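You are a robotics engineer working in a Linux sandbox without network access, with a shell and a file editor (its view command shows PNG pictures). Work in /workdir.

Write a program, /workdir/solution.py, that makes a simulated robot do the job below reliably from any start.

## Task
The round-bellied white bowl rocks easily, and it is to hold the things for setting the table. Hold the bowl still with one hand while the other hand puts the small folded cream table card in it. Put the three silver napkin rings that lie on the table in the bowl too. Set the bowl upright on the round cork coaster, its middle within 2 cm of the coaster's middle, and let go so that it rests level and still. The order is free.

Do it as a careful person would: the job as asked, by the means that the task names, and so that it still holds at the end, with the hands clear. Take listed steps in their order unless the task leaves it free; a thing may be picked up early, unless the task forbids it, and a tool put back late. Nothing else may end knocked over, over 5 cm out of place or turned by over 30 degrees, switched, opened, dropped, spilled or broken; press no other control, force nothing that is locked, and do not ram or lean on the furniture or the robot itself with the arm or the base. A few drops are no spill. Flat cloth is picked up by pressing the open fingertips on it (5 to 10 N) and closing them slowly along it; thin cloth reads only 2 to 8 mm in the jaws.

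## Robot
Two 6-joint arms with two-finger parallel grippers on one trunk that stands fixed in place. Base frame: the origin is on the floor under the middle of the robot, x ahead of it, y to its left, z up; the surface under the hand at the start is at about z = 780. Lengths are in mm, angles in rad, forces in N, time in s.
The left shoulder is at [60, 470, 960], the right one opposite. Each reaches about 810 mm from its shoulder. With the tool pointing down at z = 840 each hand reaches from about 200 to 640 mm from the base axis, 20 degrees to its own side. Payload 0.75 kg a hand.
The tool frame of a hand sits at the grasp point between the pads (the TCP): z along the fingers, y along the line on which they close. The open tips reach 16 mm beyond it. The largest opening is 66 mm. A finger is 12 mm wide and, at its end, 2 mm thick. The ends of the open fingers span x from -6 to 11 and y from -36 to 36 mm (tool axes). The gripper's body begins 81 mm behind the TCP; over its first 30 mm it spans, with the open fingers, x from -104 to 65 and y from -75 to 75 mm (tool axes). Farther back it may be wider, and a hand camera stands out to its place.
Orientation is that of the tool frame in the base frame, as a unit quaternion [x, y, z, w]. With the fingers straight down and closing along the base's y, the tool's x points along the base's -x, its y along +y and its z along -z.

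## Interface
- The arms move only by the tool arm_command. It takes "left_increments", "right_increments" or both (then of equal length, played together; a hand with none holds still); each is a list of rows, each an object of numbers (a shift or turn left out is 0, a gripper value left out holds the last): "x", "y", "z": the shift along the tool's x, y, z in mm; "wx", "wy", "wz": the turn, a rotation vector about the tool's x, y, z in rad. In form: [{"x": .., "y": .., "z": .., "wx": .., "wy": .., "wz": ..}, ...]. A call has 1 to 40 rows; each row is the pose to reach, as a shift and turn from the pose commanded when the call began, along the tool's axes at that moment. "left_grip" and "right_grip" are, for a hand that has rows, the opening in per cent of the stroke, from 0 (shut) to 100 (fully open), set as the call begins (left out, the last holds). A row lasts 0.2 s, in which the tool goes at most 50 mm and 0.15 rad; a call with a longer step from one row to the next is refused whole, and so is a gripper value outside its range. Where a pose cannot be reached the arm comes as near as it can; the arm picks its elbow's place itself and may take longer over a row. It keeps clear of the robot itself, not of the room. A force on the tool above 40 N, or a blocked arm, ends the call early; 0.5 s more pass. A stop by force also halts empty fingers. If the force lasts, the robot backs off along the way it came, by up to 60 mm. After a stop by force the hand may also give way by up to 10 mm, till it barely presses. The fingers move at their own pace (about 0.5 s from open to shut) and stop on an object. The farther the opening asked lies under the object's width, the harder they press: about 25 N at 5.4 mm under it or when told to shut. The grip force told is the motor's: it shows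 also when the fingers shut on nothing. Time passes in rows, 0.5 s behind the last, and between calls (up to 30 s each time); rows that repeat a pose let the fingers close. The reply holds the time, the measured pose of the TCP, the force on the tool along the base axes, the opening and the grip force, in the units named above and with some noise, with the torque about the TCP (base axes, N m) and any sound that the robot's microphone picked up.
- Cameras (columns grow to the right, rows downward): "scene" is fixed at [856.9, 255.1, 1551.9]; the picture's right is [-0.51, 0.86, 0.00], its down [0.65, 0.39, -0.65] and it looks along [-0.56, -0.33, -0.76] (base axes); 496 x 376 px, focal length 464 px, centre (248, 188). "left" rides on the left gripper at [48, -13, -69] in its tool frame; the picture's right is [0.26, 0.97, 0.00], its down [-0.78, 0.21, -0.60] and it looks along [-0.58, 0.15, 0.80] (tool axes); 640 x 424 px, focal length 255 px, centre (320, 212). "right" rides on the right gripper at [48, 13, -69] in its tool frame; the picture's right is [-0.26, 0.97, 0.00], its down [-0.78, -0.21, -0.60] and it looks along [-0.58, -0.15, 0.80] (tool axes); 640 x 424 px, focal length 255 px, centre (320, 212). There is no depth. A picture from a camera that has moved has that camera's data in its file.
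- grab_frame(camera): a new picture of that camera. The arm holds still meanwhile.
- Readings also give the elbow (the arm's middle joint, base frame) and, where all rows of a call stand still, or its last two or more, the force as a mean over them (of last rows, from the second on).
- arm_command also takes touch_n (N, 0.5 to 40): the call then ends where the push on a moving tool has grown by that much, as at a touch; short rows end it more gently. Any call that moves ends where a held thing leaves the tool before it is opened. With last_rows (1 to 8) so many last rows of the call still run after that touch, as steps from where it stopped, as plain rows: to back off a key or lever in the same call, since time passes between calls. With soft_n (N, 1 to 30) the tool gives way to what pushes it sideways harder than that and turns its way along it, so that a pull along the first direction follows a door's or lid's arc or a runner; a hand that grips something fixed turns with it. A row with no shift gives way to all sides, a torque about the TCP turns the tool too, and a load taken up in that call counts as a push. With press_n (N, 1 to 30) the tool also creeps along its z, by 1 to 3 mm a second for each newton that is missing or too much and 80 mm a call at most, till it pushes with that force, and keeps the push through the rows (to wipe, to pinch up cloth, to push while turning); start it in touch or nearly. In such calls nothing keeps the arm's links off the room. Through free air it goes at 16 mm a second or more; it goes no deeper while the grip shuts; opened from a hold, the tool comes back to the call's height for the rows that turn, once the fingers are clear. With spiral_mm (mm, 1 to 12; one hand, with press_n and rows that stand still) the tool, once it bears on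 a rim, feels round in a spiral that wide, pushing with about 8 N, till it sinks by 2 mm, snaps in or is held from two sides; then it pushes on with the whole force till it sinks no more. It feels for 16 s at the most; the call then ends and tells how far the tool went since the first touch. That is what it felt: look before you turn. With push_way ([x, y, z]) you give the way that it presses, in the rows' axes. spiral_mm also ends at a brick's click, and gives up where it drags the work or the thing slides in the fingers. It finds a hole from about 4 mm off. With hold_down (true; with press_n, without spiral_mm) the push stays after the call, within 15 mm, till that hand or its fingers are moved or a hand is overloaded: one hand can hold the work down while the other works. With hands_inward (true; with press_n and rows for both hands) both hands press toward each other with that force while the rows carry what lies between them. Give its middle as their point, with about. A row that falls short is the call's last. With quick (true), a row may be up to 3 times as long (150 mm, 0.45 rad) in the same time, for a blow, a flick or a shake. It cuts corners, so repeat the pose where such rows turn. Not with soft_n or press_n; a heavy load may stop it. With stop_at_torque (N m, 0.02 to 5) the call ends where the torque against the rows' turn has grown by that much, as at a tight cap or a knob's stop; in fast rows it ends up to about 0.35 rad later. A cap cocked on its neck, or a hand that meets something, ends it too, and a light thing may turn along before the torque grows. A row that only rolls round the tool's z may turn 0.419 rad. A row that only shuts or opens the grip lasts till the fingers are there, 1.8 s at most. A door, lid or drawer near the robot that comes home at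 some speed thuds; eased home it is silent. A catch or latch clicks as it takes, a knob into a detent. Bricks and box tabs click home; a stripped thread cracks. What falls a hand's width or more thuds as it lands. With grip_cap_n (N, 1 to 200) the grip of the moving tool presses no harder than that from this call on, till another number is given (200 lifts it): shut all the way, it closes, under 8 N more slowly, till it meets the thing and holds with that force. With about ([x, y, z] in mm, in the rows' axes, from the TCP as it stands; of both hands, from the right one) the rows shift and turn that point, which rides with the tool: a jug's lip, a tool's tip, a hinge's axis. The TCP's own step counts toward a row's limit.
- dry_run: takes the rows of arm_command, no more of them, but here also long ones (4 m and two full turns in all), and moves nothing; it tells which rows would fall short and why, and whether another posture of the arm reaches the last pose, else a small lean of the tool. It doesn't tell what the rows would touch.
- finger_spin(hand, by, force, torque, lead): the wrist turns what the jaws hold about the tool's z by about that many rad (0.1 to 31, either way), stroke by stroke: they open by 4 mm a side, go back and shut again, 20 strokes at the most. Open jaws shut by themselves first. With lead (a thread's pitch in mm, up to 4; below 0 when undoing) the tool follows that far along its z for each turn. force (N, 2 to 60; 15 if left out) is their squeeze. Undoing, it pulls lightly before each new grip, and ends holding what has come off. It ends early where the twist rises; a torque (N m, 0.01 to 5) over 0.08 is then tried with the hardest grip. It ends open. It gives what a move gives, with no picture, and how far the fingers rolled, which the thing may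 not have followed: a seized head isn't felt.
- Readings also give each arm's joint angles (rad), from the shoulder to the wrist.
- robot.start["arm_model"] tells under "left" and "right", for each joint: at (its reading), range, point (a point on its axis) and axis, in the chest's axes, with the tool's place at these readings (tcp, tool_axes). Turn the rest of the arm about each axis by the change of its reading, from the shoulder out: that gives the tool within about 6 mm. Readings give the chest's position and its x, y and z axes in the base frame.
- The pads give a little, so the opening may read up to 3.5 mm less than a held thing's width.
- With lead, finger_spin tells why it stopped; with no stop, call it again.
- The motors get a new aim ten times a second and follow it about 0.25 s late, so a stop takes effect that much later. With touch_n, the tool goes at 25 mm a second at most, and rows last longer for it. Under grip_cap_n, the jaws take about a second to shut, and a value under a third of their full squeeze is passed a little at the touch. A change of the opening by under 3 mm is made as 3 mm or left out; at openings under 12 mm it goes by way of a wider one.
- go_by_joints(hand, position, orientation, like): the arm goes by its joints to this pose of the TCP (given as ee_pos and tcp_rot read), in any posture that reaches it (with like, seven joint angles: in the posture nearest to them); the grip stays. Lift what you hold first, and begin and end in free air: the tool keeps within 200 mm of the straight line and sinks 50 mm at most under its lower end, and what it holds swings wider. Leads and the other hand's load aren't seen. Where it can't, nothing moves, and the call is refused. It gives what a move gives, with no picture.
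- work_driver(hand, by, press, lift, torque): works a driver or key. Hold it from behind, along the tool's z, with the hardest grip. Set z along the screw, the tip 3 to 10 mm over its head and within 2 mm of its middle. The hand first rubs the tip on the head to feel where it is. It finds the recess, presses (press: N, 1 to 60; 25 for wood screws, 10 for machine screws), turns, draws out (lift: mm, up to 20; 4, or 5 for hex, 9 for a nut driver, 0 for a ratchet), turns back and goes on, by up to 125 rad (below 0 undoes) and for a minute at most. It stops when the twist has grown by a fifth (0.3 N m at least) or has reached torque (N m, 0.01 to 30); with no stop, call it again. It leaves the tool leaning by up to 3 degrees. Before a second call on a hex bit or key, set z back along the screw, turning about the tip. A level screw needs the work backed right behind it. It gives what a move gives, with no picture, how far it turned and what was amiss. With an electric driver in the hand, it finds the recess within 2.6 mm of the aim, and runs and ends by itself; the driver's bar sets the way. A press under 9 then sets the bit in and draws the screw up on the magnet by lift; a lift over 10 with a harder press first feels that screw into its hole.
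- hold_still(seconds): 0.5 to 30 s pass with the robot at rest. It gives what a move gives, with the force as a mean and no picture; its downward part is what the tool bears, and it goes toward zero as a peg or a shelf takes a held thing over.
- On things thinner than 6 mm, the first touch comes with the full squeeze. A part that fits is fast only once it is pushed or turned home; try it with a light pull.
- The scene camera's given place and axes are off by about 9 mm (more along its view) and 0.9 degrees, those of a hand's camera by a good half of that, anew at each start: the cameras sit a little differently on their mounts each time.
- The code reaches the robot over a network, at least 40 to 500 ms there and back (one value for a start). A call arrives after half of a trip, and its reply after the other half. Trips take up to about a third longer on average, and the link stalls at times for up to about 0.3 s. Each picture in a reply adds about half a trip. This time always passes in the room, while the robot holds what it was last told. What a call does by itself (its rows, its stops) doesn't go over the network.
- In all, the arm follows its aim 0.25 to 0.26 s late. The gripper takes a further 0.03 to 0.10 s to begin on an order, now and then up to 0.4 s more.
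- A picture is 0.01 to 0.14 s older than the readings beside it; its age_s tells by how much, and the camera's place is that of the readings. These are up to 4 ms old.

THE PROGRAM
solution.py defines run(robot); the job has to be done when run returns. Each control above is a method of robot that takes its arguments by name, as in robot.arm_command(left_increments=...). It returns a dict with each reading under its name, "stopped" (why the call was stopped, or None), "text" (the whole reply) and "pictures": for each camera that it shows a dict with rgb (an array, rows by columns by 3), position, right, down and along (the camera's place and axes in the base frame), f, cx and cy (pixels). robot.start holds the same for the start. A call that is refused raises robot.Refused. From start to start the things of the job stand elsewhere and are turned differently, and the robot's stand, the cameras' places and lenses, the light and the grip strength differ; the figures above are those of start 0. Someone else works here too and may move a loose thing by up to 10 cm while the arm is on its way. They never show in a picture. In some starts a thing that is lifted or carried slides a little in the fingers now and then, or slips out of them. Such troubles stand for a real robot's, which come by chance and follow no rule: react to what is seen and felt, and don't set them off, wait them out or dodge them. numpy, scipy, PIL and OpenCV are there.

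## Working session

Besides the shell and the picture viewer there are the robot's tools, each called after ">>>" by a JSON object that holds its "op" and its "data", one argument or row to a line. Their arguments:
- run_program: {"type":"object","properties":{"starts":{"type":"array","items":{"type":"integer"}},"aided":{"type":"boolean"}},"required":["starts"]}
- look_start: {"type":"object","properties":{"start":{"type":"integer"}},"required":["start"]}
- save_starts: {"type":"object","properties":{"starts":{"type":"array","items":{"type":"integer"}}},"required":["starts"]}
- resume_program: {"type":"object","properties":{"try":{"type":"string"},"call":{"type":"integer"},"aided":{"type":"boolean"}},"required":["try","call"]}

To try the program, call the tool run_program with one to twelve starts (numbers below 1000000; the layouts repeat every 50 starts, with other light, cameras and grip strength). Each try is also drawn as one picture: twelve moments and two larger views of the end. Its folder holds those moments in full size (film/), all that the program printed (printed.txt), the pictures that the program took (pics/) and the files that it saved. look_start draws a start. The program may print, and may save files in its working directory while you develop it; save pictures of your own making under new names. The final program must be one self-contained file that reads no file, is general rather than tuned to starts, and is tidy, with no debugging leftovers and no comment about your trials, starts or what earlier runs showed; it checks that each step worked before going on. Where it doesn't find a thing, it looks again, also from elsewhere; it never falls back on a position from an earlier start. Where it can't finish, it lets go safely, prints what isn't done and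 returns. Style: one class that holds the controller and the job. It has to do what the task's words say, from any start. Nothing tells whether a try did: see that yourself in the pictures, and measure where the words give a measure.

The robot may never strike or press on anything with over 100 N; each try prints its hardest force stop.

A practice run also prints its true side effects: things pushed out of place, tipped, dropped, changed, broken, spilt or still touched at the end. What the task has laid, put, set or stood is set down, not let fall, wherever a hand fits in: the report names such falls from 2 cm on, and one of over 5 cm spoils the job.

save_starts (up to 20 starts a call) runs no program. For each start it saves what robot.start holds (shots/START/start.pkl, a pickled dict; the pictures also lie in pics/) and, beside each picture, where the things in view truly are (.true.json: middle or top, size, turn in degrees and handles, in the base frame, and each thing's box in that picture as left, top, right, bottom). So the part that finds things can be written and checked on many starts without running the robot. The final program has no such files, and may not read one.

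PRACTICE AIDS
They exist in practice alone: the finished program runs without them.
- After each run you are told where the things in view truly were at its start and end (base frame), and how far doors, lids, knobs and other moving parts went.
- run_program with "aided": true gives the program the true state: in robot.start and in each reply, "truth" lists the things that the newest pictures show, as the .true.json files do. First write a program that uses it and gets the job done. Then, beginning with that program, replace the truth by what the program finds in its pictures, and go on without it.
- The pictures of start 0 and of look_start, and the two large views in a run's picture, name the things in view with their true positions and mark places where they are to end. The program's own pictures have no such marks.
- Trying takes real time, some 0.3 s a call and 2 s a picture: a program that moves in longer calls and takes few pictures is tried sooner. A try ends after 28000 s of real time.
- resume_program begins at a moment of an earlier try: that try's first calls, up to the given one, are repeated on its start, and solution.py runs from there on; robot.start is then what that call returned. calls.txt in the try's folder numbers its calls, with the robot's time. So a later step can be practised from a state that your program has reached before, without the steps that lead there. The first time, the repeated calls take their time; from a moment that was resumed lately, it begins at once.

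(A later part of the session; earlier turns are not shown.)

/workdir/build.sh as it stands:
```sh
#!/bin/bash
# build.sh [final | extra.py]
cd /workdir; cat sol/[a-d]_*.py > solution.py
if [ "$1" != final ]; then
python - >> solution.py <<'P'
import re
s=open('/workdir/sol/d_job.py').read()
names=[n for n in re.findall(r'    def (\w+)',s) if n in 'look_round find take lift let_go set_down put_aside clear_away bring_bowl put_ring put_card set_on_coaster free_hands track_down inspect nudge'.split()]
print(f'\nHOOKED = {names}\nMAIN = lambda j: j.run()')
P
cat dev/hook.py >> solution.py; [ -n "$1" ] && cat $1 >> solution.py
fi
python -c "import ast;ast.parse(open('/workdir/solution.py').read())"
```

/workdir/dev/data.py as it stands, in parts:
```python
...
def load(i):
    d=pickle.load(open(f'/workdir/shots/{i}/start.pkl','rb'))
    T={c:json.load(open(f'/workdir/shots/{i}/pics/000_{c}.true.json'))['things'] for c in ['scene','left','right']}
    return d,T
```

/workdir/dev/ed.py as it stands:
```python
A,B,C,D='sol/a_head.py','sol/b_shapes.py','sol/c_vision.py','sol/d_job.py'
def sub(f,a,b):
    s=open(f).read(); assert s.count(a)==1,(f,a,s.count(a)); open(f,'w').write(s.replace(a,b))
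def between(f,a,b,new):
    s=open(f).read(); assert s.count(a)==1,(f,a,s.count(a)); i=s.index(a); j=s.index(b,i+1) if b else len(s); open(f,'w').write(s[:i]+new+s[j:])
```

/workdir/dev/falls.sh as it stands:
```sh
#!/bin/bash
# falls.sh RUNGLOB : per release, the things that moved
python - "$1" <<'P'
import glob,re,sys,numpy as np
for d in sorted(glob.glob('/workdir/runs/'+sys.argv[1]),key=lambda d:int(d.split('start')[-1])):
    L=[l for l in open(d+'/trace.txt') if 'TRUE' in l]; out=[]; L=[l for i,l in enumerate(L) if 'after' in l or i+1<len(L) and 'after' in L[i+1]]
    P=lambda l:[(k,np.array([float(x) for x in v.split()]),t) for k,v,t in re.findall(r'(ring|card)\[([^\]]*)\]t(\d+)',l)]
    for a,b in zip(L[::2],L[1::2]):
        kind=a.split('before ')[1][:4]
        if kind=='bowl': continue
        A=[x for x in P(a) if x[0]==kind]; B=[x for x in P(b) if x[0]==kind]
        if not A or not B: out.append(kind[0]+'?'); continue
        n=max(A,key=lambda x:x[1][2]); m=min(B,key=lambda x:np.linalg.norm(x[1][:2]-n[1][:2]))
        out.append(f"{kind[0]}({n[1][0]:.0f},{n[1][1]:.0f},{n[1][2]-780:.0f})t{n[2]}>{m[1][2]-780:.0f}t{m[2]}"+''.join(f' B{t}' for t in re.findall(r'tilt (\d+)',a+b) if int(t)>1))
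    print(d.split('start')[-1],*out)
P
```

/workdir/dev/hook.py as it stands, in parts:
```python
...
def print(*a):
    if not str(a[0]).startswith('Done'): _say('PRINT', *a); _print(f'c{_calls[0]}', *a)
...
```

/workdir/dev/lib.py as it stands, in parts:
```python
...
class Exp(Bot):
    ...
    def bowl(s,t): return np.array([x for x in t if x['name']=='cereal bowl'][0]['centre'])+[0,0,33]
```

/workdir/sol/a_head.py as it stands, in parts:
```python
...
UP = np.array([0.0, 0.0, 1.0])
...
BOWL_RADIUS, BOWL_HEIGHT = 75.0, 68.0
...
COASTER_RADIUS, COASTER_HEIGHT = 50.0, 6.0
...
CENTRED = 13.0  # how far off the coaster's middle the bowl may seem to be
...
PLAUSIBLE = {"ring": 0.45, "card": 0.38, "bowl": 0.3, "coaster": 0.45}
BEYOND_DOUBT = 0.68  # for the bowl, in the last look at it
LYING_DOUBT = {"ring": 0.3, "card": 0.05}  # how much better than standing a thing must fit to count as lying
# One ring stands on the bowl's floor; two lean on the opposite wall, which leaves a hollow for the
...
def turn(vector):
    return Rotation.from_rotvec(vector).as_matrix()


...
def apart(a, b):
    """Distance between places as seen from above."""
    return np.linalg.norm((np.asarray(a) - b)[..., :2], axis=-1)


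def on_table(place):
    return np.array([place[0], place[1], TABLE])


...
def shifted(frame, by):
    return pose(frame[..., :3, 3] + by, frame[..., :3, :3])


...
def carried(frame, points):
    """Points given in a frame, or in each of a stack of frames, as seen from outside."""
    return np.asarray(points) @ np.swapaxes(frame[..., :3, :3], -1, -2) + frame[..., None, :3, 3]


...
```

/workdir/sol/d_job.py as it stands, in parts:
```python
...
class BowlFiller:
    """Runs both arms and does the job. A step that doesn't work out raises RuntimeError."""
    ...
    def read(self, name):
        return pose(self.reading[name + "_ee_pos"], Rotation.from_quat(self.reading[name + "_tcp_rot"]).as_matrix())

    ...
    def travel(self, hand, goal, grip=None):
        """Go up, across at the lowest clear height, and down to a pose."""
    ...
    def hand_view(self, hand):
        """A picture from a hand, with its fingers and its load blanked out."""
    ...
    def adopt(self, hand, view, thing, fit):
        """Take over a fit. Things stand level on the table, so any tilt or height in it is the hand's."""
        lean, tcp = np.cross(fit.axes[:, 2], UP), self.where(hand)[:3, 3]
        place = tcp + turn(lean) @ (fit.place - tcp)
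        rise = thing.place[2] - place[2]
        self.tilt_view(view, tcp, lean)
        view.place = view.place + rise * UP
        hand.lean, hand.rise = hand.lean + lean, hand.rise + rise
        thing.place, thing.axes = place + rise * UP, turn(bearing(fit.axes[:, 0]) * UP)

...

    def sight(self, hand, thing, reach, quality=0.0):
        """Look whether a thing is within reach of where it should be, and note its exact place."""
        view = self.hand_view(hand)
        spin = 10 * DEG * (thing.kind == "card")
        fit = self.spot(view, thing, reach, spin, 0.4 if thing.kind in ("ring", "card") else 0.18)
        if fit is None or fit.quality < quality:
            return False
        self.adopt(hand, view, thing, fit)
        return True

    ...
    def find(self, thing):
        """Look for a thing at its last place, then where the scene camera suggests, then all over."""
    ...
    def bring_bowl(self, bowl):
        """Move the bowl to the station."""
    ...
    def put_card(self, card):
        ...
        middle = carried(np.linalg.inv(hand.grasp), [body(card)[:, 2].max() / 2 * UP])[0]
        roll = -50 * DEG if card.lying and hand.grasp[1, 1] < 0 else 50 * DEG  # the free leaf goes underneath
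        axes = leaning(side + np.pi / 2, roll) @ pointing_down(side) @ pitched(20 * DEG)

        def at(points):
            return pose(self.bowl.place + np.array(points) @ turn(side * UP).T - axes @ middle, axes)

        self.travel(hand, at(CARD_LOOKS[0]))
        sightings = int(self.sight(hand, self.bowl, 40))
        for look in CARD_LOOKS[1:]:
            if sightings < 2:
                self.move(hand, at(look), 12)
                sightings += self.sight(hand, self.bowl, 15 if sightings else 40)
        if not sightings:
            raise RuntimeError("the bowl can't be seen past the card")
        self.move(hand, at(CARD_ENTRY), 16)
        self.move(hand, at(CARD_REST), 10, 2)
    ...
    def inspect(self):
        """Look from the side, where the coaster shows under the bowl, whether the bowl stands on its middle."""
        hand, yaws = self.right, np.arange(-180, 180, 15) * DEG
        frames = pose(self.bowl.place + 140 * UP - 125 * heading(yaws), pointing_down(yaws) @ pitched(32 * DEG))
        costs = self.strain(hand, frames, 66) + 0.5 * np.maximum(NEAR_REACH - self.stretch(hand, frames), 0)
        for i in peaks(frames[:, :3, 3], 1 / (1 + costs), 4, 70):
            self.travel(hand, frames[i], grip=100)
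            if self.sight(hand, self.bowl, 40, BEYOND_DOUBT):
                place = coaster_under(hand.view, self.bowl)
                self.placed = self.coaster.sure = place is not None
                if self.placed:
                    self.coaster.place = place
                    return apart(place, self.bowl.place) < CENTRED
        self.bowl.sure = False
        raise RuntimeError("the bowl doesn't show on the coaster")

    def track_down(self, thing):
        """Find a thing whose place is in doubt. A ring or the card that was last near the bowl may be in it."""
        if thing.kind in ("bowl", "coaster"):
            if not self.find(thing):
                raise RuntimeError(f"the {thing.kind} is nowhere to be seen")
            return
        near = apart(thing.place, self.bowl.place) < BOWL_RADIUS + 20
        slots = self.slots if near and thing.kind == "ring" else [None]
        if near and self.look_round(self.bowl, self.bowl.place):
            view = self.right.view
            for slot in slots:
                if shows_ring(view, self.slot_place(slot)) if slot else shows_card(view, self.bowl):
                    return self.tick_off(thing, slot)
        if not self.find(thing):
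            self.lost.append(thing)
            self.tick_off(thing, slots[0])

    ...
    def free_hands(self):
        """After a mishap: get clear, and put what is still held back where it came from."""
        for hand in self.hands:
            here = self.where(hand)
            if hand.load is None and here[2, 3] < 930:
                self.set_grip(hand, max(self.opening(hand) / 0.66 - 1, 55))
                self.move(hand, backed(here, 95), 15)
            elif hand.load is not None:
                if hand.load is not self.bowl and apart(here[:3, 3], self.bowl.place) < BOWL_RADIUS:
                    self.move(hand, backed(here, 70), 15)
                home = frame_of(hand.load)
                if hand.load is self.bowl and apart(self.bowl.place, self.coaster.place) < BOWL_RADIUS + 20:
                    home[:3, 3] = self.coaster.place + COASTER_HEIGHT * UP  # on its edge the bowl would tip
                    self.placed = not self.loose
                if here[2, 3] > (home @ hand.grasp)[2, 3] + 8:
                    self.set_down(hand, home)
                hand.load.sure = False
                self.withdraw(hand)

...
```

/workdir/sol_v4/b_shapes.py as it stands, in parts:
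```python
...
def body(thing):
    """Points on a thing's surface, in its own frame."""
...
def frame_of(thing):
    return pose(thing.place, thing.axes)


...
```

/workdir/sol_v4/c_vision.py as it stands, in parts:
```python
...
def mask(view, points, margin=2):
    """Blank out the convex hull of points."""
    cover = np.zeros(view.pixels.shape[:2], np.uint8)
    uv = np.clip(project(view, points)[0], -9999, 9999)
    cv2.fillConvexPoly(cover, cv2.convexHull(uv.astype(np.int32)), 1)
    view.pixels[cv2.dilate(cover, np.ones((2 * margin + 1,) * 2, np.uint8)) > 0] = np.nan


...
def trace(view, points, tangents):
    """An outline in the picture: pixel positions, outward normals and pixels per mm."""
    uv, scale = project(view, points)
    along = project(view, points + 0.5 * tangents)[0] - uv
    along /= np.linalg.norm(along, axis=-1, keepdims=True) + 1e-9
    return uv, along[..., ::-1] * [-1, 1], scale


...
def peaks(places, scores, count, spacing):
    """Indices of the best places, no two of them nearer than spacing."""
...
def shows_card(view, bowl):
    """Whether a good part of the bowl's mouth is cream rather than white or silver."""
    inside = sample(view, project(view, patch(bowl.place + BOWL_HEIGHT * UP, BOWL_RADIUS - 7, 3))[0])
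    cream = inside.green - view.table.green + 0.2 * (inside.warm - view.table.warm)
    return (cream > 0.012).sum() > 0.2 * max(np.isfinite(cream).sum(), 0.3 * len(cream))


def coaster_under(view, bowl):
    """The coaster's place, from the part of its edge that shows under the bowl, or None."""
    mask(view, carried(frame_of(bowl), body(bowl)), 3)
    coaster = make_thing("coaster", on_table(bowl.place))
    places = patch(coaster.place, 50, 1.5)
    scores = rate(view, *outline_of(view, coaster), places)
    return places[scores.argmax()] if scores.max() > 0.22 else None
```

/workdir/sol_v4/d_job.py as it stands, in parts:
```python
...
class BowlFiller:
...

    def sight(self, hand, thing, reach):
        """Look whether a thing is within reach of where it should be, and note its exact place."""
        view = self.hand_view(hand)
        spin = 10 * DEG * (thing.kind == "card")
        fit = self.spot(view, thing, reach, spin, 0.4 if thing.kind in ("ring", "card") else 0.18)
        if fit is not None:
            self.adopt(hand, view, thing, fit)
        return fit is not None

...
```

View /workdir/dev/m.png

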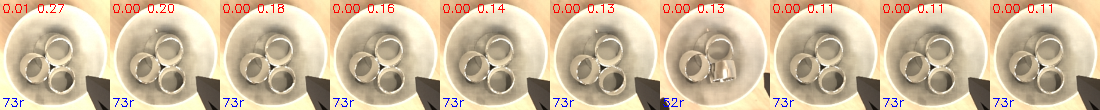

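```bash
cd /workdir; python - <<'P'
exec(open('dev/ed.py').read())
sub(C,"(cream > 0.012).sum() > 0.2 *","(cream > 0.012).sum() > 0.1 *")
sub(C,"Whether a good part of the bowl's mouth","Whether part of the bowl's mouth")
sub(D,"""        thing.place, thing.axes = place + rise * UP, turn(""","""        if thing is self.bowl and apart(thing.place, self.coaster.place) < COASTER_RADIUS:  # one covers the other
            self.coaster.place = on_table(self.coaster.place + place - thing.place)
        thing.place, thing.axes = place + rise * UP, turn(""")
between(D,"""        for i in peaks(frames[:, :3, 3], 1 / (1 + costs), 4, 70):""","""        slots = self.slots if near""",'''        offsets = []
        for i in peaks(frames[:, :3, 3], 1 / (1 + costs), 4, 70):
            self.travel(hand, frames[i], grip=100)
            if self.sight(hand, self.bowl, 40, BEYOND_DOUBT):
                place = coaster_under(hand.view, self.bowl)
                offsets += [] if place is None else [place - self.bowl.place]
                self.placed = self.coaster.sure = bool(offsets)
            if offsets and (apart(offsets[-1], 0) < CENTRED or len(offsets) == 2):
                break
        if not offsets:
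            self.bowl.sure = False
            raise RuntimeError("the bowl doesn't show on the coaster")
        self.coaster.place = on_table(self.bowl.place + np.mean(offsets, 0))
        return apart(self.coaster.place, self.bowl.place) < CENTRED

    def track_down(self, thing):
        """Find a thing whose place is in doubt. What was last near the bowl may be in it or under it."""
        near = apart(thing.place, self.bowl.place) < BOWL_RADIUS + 20
        if thing is self.coaster and near and not self.loose:
            self.bring_bowl(self.bowl)
        if thing.kind in ("bowl", "coaster"):
            if not self.find(thing):
                raise RuntimeError(f"the {thing.kind} is nowhere to be seen")
            return
''')
sub(D,"""                if hand.load is self.bowl and apart(self.bowl.place, self.coaster.place) < BOWL_RADIUS + 20:
""","""                near = self.coaster.sure and apart(self.bowl.place, self.coaster.place) < BOWL_RADIUS + 20
                if hand.load is self.bowl and near:
""")
sub(D,"""where the coaster shows under the bowl, whether the bowl stands on its middle.\"\"\"""","""where the coaster shows, whether the bowl is on its middle; in doubt, twice.\"\"\"""")
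P
sed -n '/    def inspect/,/    def next_step/p' sol/d_job.py; awk 'length>120' sol/*.py
```

```text
    def inspect(self):
        """Look from the side, where the coaster shows, whether the bowl is on its middle; in doubt, twice."""
        hand, yaws = self.right, np.arange(-180, 180, 15) * DEG
        frames = pose(self.bowl.place + 140 * UP - 125 * heading(yaws), pointing_down(yaws) @ pitched(32 * DEG))
        costs = self.strain(hand, frames, 66) + 0.5 * np.maximum(NEAR_REACH - self.stretch(hand, frames), 0)
        offsets = []
        for i in peaks(frames[:, :3, 3], 1 / (1 + costs), 4, 70):
            self.travel(hand, frames[i], grip=100)
            if self.sight(hand, self.bowl, 40, BEYOND_DOUBT):
                place = coaster_under(hand.view, self.bowl)
                offsets += [] if place is None else [place - self.bowl.place]
                self.placed = self.coaster.sure = bool(offsets)
            if offsets and (apart(offsets[-1], 0) < CENTRED or len(offsets) == 2):
                break
        if not offsets:
            self.bowl.sure = False
            raise RuntimeError("the bowl doesn't show on the coaster")
        self.coaster.place = on_table(self.bowl.place + np.mean(offsets, 0))
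        return apart(self.coaster.place, self.bowl.place) < CENTRED

    def track_down(self, thing):
        """Find a thing whose place is in doubt. What was last near the bowl may be in it or under it."""
        near = apart(thing.place, self.bowl.place) < BOWL_RADIUS + 20
        if thing is self.coaster and near and not self.loose:
            self.bring_bowl(self.bowl)
        if thing.kind in ("bowl", "coaster"):
            if not self.find(thing):
                raise RuntimeError(f"the {thing.kind} is nowhere to be seen")
            return
        slots = self.slots if near and thing.kind == "ring" else [None]
        if near and self.look_round(self.bowl, self.bowl.place):
            view = self.right.view
            for slot in slots:
                if shows_ring(view, self.slot_place(slot)) if slot else shows_card(view, self.bowl):
                    return self.tick_off(thing, slot)
        if not self.find(thing):
            self.lost.append(thing)
            self.tick_off(thing, slots[0])

    def next_step(self):
```

```bash
cd /workdir; python - <<'P'
exec(open('dev/ed.py').read())
sub(D,"""        view = self.hand_view(hand)
        fits = []
""","""        view, fits = self.hand_view(hand), []
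        if thing.kind in ("ring", "card") and self.bowl.sure:  # what is in the bowl doesn't count
            mask(view, carried(frame_of(self.bowl), body(self.bowl)))
""")
P
python dev/mock.py "range(40)" | grep -c "cL"; cat > dev/x_coaster.py <<'P'
# force: first set-down 25 mm off (odd starts) or 75 mm off (even)
_sd=BowlFiller.set_down; _n=[0]
def _sd2(s,h,F):
    if h.load is s.bowl and not s.loose and not _n[0]:
        _n[0]=1; k=int(abs(s.coaster.place[1]))%2
        F=shifted(F,np.array([18,18,0]) if s.coaster.place[0]<400 else np.array([-60,70,-6]))
    _sd(s,h,F)
BowlFiller.set_down=_sd2
P
./build.sh dev/x_coaster.py
```

```text
40
```

>>> {"op": "run_program", "data": {
  "starts": [138,151,125],
  "aided": true
}}

```text
start 138: the program ran to its end; ended at 292 s after 161 calls; force stops 0; side effects: none; picture: runs/048_start138/film.png
truly, at the start (base frame, mm): cereal bowl middle [327.0, -96.0, 814.0], turned -49.0 degrees; table card middle [325.0, 138.0, 808.0], turned 79.0 degrees; bowl top [327.0, -96.0, 788.0], turned -49.0 degrees; napkin ring middle [522.0, 11.0, 794.0], turned -27.0 degrees; napkin ring middle [274.0, 229.0, 794.0], turned 16.0 degrees; napkin ring middle [556.0, 139.0, 794.0], turned -171.0 degrees; coaster top [268.0, -283.0, 786.0], turned 95.0 degrees; coaster middle [268.0, -283.0, 783.0], turned 95.0 degrees; thin coverless book middle [743.0, -89.0, 865.0], turned 0.0 degrees; glue-stained coverless book middle [741.0, -60.0, 860.0], turned 0.0 degrees
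truly, at the end (base frame, mm): cereal bowl middle [272.0, -274.0, 820.0], turned -113.0 degrees; table card middle [251.0, -267.0, 855.0], turned 86.0 degrees; bowl top [272.0, -274.0, 794.0], turned -113.0 degrees; napkin ring middle [295.0, -301.0, 828.0], turned 13.0 degrees; napkin ring middle [259.0, -273.0, 808.0], turned 69.0 degrees; napkin ring middle [301.0, -252.0, 827.0], turned 79.0 degrees; coaster top [267.0, -285.0, 786.0], turned 95.0 degrees; coaster middle [267.0, -285.0, 783.0], turned 95.0 degrees; green candle lighter middle [675.0, -627.0, 790.0], turned 0.0 degrees

start 151: the program ran to its end; ended at 293 s after 203 calls; force stops 0; side effects: none; picture: runs/048_start151/film.png
truly, at the start (base frame, mm): cereal bowl middle [518.0, -103.0, 814.0], turned -125.0 degrees; table card middle [351.0, 98.0, 808.0], turned -166.0 degrees; bowl top [518.0, -103.0, 788.0], turned -125.0 degrees; napkin ring middle [451.0, 77.0, 794.0], turned 135.0 degrees; napkin ring middle [455.0, 279.0, 794.0], turned -114.0 degrees; napkin ring middle [459.0, 208.0, 794.0], turned -85.0 degrees; coaster top [530.0, -354.0, 786.0], turned 175.0 degrees; coaster middle [530.0, -354.0, 783.0], turned 175.0 degrees; medium white pumpkin middle [695.0, 415.0, 833.0], turned -172.0 degrees
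truly, at the end (base frame, mm): cereal bowl middle [530.0, -355.0, 820.0], turned -152.0 degrees; table card middle [519.0, -350.0, 844.0], turned -117.0 degrees; bowl top [530.0, -355.0, 794.0], turned -152.0 degrees; napkin ring middle [564.0, -349.0, 830.0], turned 124.0 degrees; napkin ring middle [537.0, -389.0, 827.0], turned -158.0 degrees; napkin ring middle [521.0, -346.0, 808.0], turned -55.0 degrees; coaster top [530.0, -354.0, 786.0], turned 175.0 degrees; coaster middle [530.0, -354.0, 783.0], turned 175.0 degrees
truly, parts that move: lighter gas slider slides from 0 (shut) to 12 (open) mm: 0 at the start, 0 to 0 on the way, 0 at the end; lighter trigger slides from 0 (shut) to 9 (open) mm: -0 at the start, -0 to -0 on the way, -0 at the end
c158 Mishap: the bowl doesn't show on the coaster.

start 125: the program ran to its end; ended at 377 s after 229 calls; force stops 0; side effects: none; picture: runs/048_start125/film.png
truly, at the start (base frame, mm): cereal bowl middle [517.0, -129.0, 814.0], turned -54.0 degrees; table card middle [409.0, 49.0, 808.0], turned 58.0 degrees; bowl top [517.0, -129.0, 788.0], turned -54.0 degrees; napkin ring middle [570.0, 17.0, 794.0], turned -4.0 degrees; napkin ring middle [466.0, 253.0, 794.0], turned -106.0 degrees; napkin ring middle [546.0, 192.0, 794.0], turned -148.0 degrees; coaster top [324.0, -342.0, 786.0], turned -15.0 degrees; coaster middle [324.0, -342.0, 783.0], turned -15.0 degrees
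truly, at the end (base frame, mm): cereal bowl middle [323.0, -353.0, 820.0], turned -23.0 degrees; table card middle [313.0, -355.0, 844.0], turned 113.0 degrees; napkin ring middle [355.0, -365.0, 829.0], turned 103.0 degrees; napkin ring middle [312.0, -358.0, 808.0], turned -48.0 degrees; napkin ring middle [335.0, -321.0, 827.0], turned 134.0 degrees; coaster top [324.0, -342.0, 786.0], turned -15.0 degrees; coaster middle [324.0, -342.0, 783.0], turned -15.0 degrees
c38 Mishap: the bowl slid in the right hand.
c135 Mishap: the card slipped out of the left hand.
c217 Mishap: the bowl slid in the right hand.
```

```bash
cd /workdir; dev/falls.sh '04[78]_*'; for s in 138 125; do awk '/set_on_coaster/{f=1} f' runs/048_start$s/trace.txt | grep "seek\|under\|TRUE\|PRINT\|inspect" | cut -c1-125; echo; done; grep "TRUE.*card\[" runs/048_start138/trace.txt | head -2 | cut -c1-120
```

```text
125 r(0,-12,25)t9>22t0 r(-23,25,45)t17>41t25 r(27,25,47)t15>43t25 c(6,-6,83)t49>62t83
127 r(0,-12,25)t9>22t0 r(30,19,43)t22>40t27 r(-21,27,46)t22>44t22 c(9,-10,75)t52>59t87
133 r(-1,-11,24)t1>22t0 r(26,23,44)t24>42t23 r(-25,26,45)t18>45t18 c(-2,-16,72)t50>59t87
134 r(-0,-13,25)t8>22t0 r(-25,25,49)t5>35t58 r(26,20,47)t24>42t24 c(-2,-12,77)t51>62t84
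135 r(1,-11,25)t9>22t0 r(27,22,47)t22>40t28 r(-24,28,45)t20>46t24 c(3,-17,70)t52>63t73
136 r(-0,-9,26)t9>22t0 r(26,24,46)t24>39t29 r(-26,26,49)t10>36t57 c(-1,-4,82)t50>63t82
137 r(2,-10,26)t5>22t0 r(31,18,43)t21>40t26 r(-19,29,44)t18>44t21
138 r(2,-10,26)t4>22t0 r(-25,26,47)t21>41t32 r(26,23,45)t22>41t28 c(4,-15,74)t50>58t88
138 r(0,-11,25)t8>22t0 r(-25,26,47)t21>42t25 r(27,23,47)t24>44t31 c(1,-14,74)t51>59t89
139 r(1,-11,27)t13>22t0 r(-25,24,53)t8>35t57 r(24,25,49)t25>41t25 c(4,-8,80)t51>59t85
150 r(0,-9,25)t6>22t0 r(23,24,44)t23>39t26 r(-24,24,52)t5>37t49 c(3,-6,80)t52>59t84
151 r(-0,-9,26)t9>22t0 r(29,21,44)t20>41t24 r(-25,27,47)t22>44t32 c(7,-18,71)t52>59t88
151 r(-1,-12,26)t11>22t0 r(27,20,43)t22>41t24 r(-23,27,44)t18>43t21 c(5,-19,72)t51>63t74
 215.7 c119     seek #40 coaster 35 q0.79 s0.40 [ 271. -284.  778.] d [ 7. -5. -2.] tilt [-0.  0.] 0.1s
 217.6 c121     seek #41 coaster 15 q1.00 s0.35 [ 274. -283.  780.] d [3. 2. 0.] tilt [-0. -0.] 0.0s
 224.1 c126   TRUE before bowl bowl [ 281. -260.  820.] tilt 0 card[  5. -12. 844.]t88 ring[ 23.  27. 830.]t23 ring[  4. -11.
 229.1 c129   TRUE after bowl [ 281. -260.  820.] tilt 0 card[  5. -12. 844.]t88 ring[ 23.  27. 830.]t23 ring[  4. -11. 808.]
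 229.1 c129 inspect
 232.1 c131     seek #44 bowl 40 q0.97 s0.88 [ 264. -298.  778.] d [-28. -33.  -8.] tilt [ 5. -1.] 0.1s
 232.1 c131      coaster_under [ 252. -306.  780.] [ 267. -285.  786.]
 239.0 c133     seek #45 bowl 40 q0.32 s0.79 [ 282. -257.  807.] d [15. 28. 21.] tilt [ 2. -2.] 0.1s
 247.3 c135     seek #46 bowl 40 q0.82 s0.88 [ 263. -265.  787.] d [-4. 20.  1.] tilt [-2. -1.] 0.1s
 247.3 c135      coaster_under None [ 265. -269.  786.]
 254.3 c137     seek #47 bowl 40 q0.37 s0.75 [ 291. -264.  812.] d [26.  5. 26.] tilt [ 1. -0.] 0.1s
 260.3 c140     seek #48 bowl 35 q0.46 s0.49 [ 288. -255.  784.] d [22. 15. -2.] tilt [ 3. -3.] 0.1s
 262.9 c142     seek #49 bowl 15 q0.38 s0.42 [ 289. -257.  789.] d [-7. -9.  3.] tilt [0. 0.] 0.0s
 271.9 c148     seek #50 coaster 35 q1.00 s0.40 [ 277. -275.  778.] d [ 4.  3. -2.] tilt [-0.  0.] 0.1s
 273.7 c150     seek #51 coaster 15 q1.00 s0.35 [ 278. -275.  782.] d [1. 0. 2.] tilt [0. 0.] 0.0s
 280.5 c155   TRUE before bowl bowl [ 273. -273.  821.] tilt 3 card[  3. -21. 857.]t80 ring[ 18.  31. 828.]t35 ring[  2. -12.
 285.5 c158   TRUE after bowl [ 272. -274.  820.] tilt 0 card[ -1. -22. 855.]t83 ring[ 20.  30. 828.]t35 ring[  3. -13. 808.]
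 285.5 c158 inspect
 288.5 c160     seek #54 bowl 40 q0.90 s0.92 [ 267. -294.  778.] d [-11. -20.  -8.] tilt [-1.  4.] 0.1s
 288.5 c160      coaster_under [ 252. -306.  780.] [ 256. -297.  786.]

 319.0 c191     seek #57 coaster 35 q0.89 s0.40 [ 328. -342.  780.] d [10. -4. -0.] tilt [ 0. -0.] 0.1s
 320.6 c193     seek #58 coaster 15 q0.89 s0.38 [ 330. -342.  780.] d [ 1.  0. -0.] tilt [-0. -0.] 0.0s
 325.5 c197   TRUE before bowl bowl [ 340. -322.  821.] tilt 2 card[  0.  -2. 849.]t83 ring[ 23.  26. 830.]t29 ring[  1. -12.
 330.0 c200   TRUE after bowl [ 341. -322.  820.] tilt 0 card[  1.  -7. 846.]t87 ring[ 24.  26. 829.]t27 ring[  2. -12. 808.]
 330.0 c200 inspect
 333.5 c202     seek #61 bowl 40 q1.05 s0.82 [ 358. -326.  783.] d [10. -3. -3.] tilt [1. 3.] 0.1s
 333.5 c202      coaster_under [ 333. -342.  780.] [ 351. -324.  786.]
 339.6 c204     seek #62 bowl 40 q1.00 s0.86 [ 324. -330.  777.] d [-27.  -6.  -9.] tilt [ 1. -3.] 0.1s
 339.6 c204      coaster_under [ 313. -343.  780.] [ 333. -325.  786.]
 344.7 c207     seek #63 bowl 35 q1.00 s0.49 [ 351. -315.  796.] d [19. 10. 10.] tilt [-3.  3.] 0.1s
 346.8 c209     seek #64 bowl 15 q0.93 s0.42 [ 346. -321.  785.] d [ 0.  0. -1.] tilt [ 0. -0.] 0.0s
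 354.1 c214     seek #65 coaster 35 q0.90 s0.42 [ 325. -342.  784.] d [-2. -3.  4.] tilt [ 0. -0.] 0.1s
 355.5 c216     seek #66 coaster 15 q0.83 s0.38 [ 327. -341.  780.] d [ 1. -0. -0.] tilt [-0. -0.] 0.0s
 357.1 c217 PRINT Mishap: the bowl slid in the right hand.
 360.9 c221   TRUE before bowl bowl [ 322. -350.  824.] tilt 6 card[ -1. -11. 848.]t89 ring[ 20.  28. 835.]t30 ring[  4. -12.
 365.4 c224   TRUE after bowl [ 323. -353.  820.] tilt 0 card[ -1. -10. 844.]t89 ring[ 21.  27. 829.]t28 ring[  2. -12. 808.]
 367.3 c226     seek #69 bowl 135 q0.99 s0.94 [ 316. -350.  784.] d [-10.  -9.  -2.] tilt [ 0. -1.] 1.1s
 367.3 c226 inspect
 372.6 c228     seek #70 bowl 40 q0.95 s0.78 [ 310. -357.  782.] d [-11.  -8.  -4.] tilt [ 1. -1.] 0.1s
 372.6 c228      coaster_under [ 314. -343.  780.] [ 313. -354.  786.]

 198.2 c110   TRUE before card bowl [348. -15. 814.] tilt 0 card[  4. -15. 854.]t50 ring[ 21.  27. 821.]t27 ring[  1. -1
 203.9 c113   TRUE after bowl [348. -15. 814.] tilt 0 card[  3. -12. 838.]t88 ring[ 23.  27. 824.]t23 ring[  3. -12. 802
```

```bash
cd /workdir; python - <<'P'
import pickle,glob,re,numpy as np
R=[]
for d in sorted(glob.glob('/workdir/runs/0[34]*')):
    try: L=pickle.load(open(d+'/log2.pkl','rb')); T=open(d+'/trace.txt').read()
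    except Exception: continue
    for g in re.finditer(r'seek #(\d+) bowl (\d+) q([\d.]+) s([\d.]+)',T):
        l=L[int(g[1])]
        if 'hands' in l: ld=l['hands'][l['cam']].load; R.append((ld.kind if ld else 'none',float(g[3]),float(g[4]),int(g[2]),d.split('/')[-1].replace('_start','_'),int(g[1])))
for k in('none','ring','card'):
    X=sorted(r[1:] for r in R if r[0]==k and '043_127' not in r[4]); print(k,len(X),[x for x in X if x[0]<.72][-26:])
P
```

```text
none 972 [(0.0, 0.33, 15, '033_70', 7), (0.02, 0.38, 15, '033_73', 7), (0.02, 0.4, 15, '032_52', 8), (0.03, 0.43, 35, '047_138', 45), (0.04, 0.36, 15, '033_52', 8), (0.05, 0.31, 15, '039_116', 7), (0.32, 0.79, 40, '048_138', 45), (0.37, 0.75, 40, '048_138', 47), (0.38, 0.42, 15, '048_138', 49), (0.46, 0.49, 35, '048_138', 48), (0.48, 0.38, 15, '032_72', 56), (0.5, 0.88, 40, '042_119', 78), (0.66, 0.44, 35, '032_72', 55), (0.68, 0.47, 15, '031_66', 44), (0.68, 0.85, 25, '042_122', 53), (0.71, 0.89, 25, '039_114', 42)]
ring 401 [(0.42, 0.26, 20, '047_135', 23), (0.58, 0.21, 20, '043_131', 27), (0.61, 0.24, 20, '042_122', 20), (0.61, 0.25, 20, '047_139', 30), (0.65, 0.28, 20, '042_113', 23), (0.67, 0.17, 40, '043_131', 14), (0.68, 0.31, 20, '048_151', 20), (0.69, 0.24, 15, '035_73', 47), (0.71, 0.29, 20, '047_137', 24)]
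card 152 [(0.23, 0.11, 40, '046_129', 7), (0.43, 0.14, 40, '044_129', 12), (0.5, 0.15, 40, '043_132', 47), (0.61, 0.22, 40, '035_54', 53), (0.61, 0.24, 40, '033_70', 45), (0.63, 0.24, 40, '036_54', 46), (0.66, 0.17, 40, '042_122', 49), (0.67, 0.17, 40, '043_125', 38)]
```

```bash
cd /workdir; python - <<'P'
exec(open('dev/ed.py').read())
sub(A,"BEYOND_DOUBT = 0.68  # for the bowl, in the last look at it\n","CLEAR_RIM = 0.62  # for the bowl, when no load is in the way\n")
sub(D,"def sight(self, hand, thing, reach, quality=0.0):","def sight(self, hand, thing, reach):")
sub(D,"if fit is None or fit.quality < quality:","if fit is None or (thing is self.bowl and hand.load is None and fit.quality < CLEAR_RIM):")
sub(D,"self.sight(hand, self.bowl, 40, BEYOND_DOUBT)","self.sight(hand, self.bowl, 40)")
P
python dev/mock.py "range(40)" | grep -c "cL"; ./build.sh; for m in black noise; do python dev/blank.py $m 2>&1 | tail -2 | cut -c1-200; done; rm -rf sol_v5; cp -r sol sol_v5
```

```text
40

2 calls 1 s

2 calls 4 s
```

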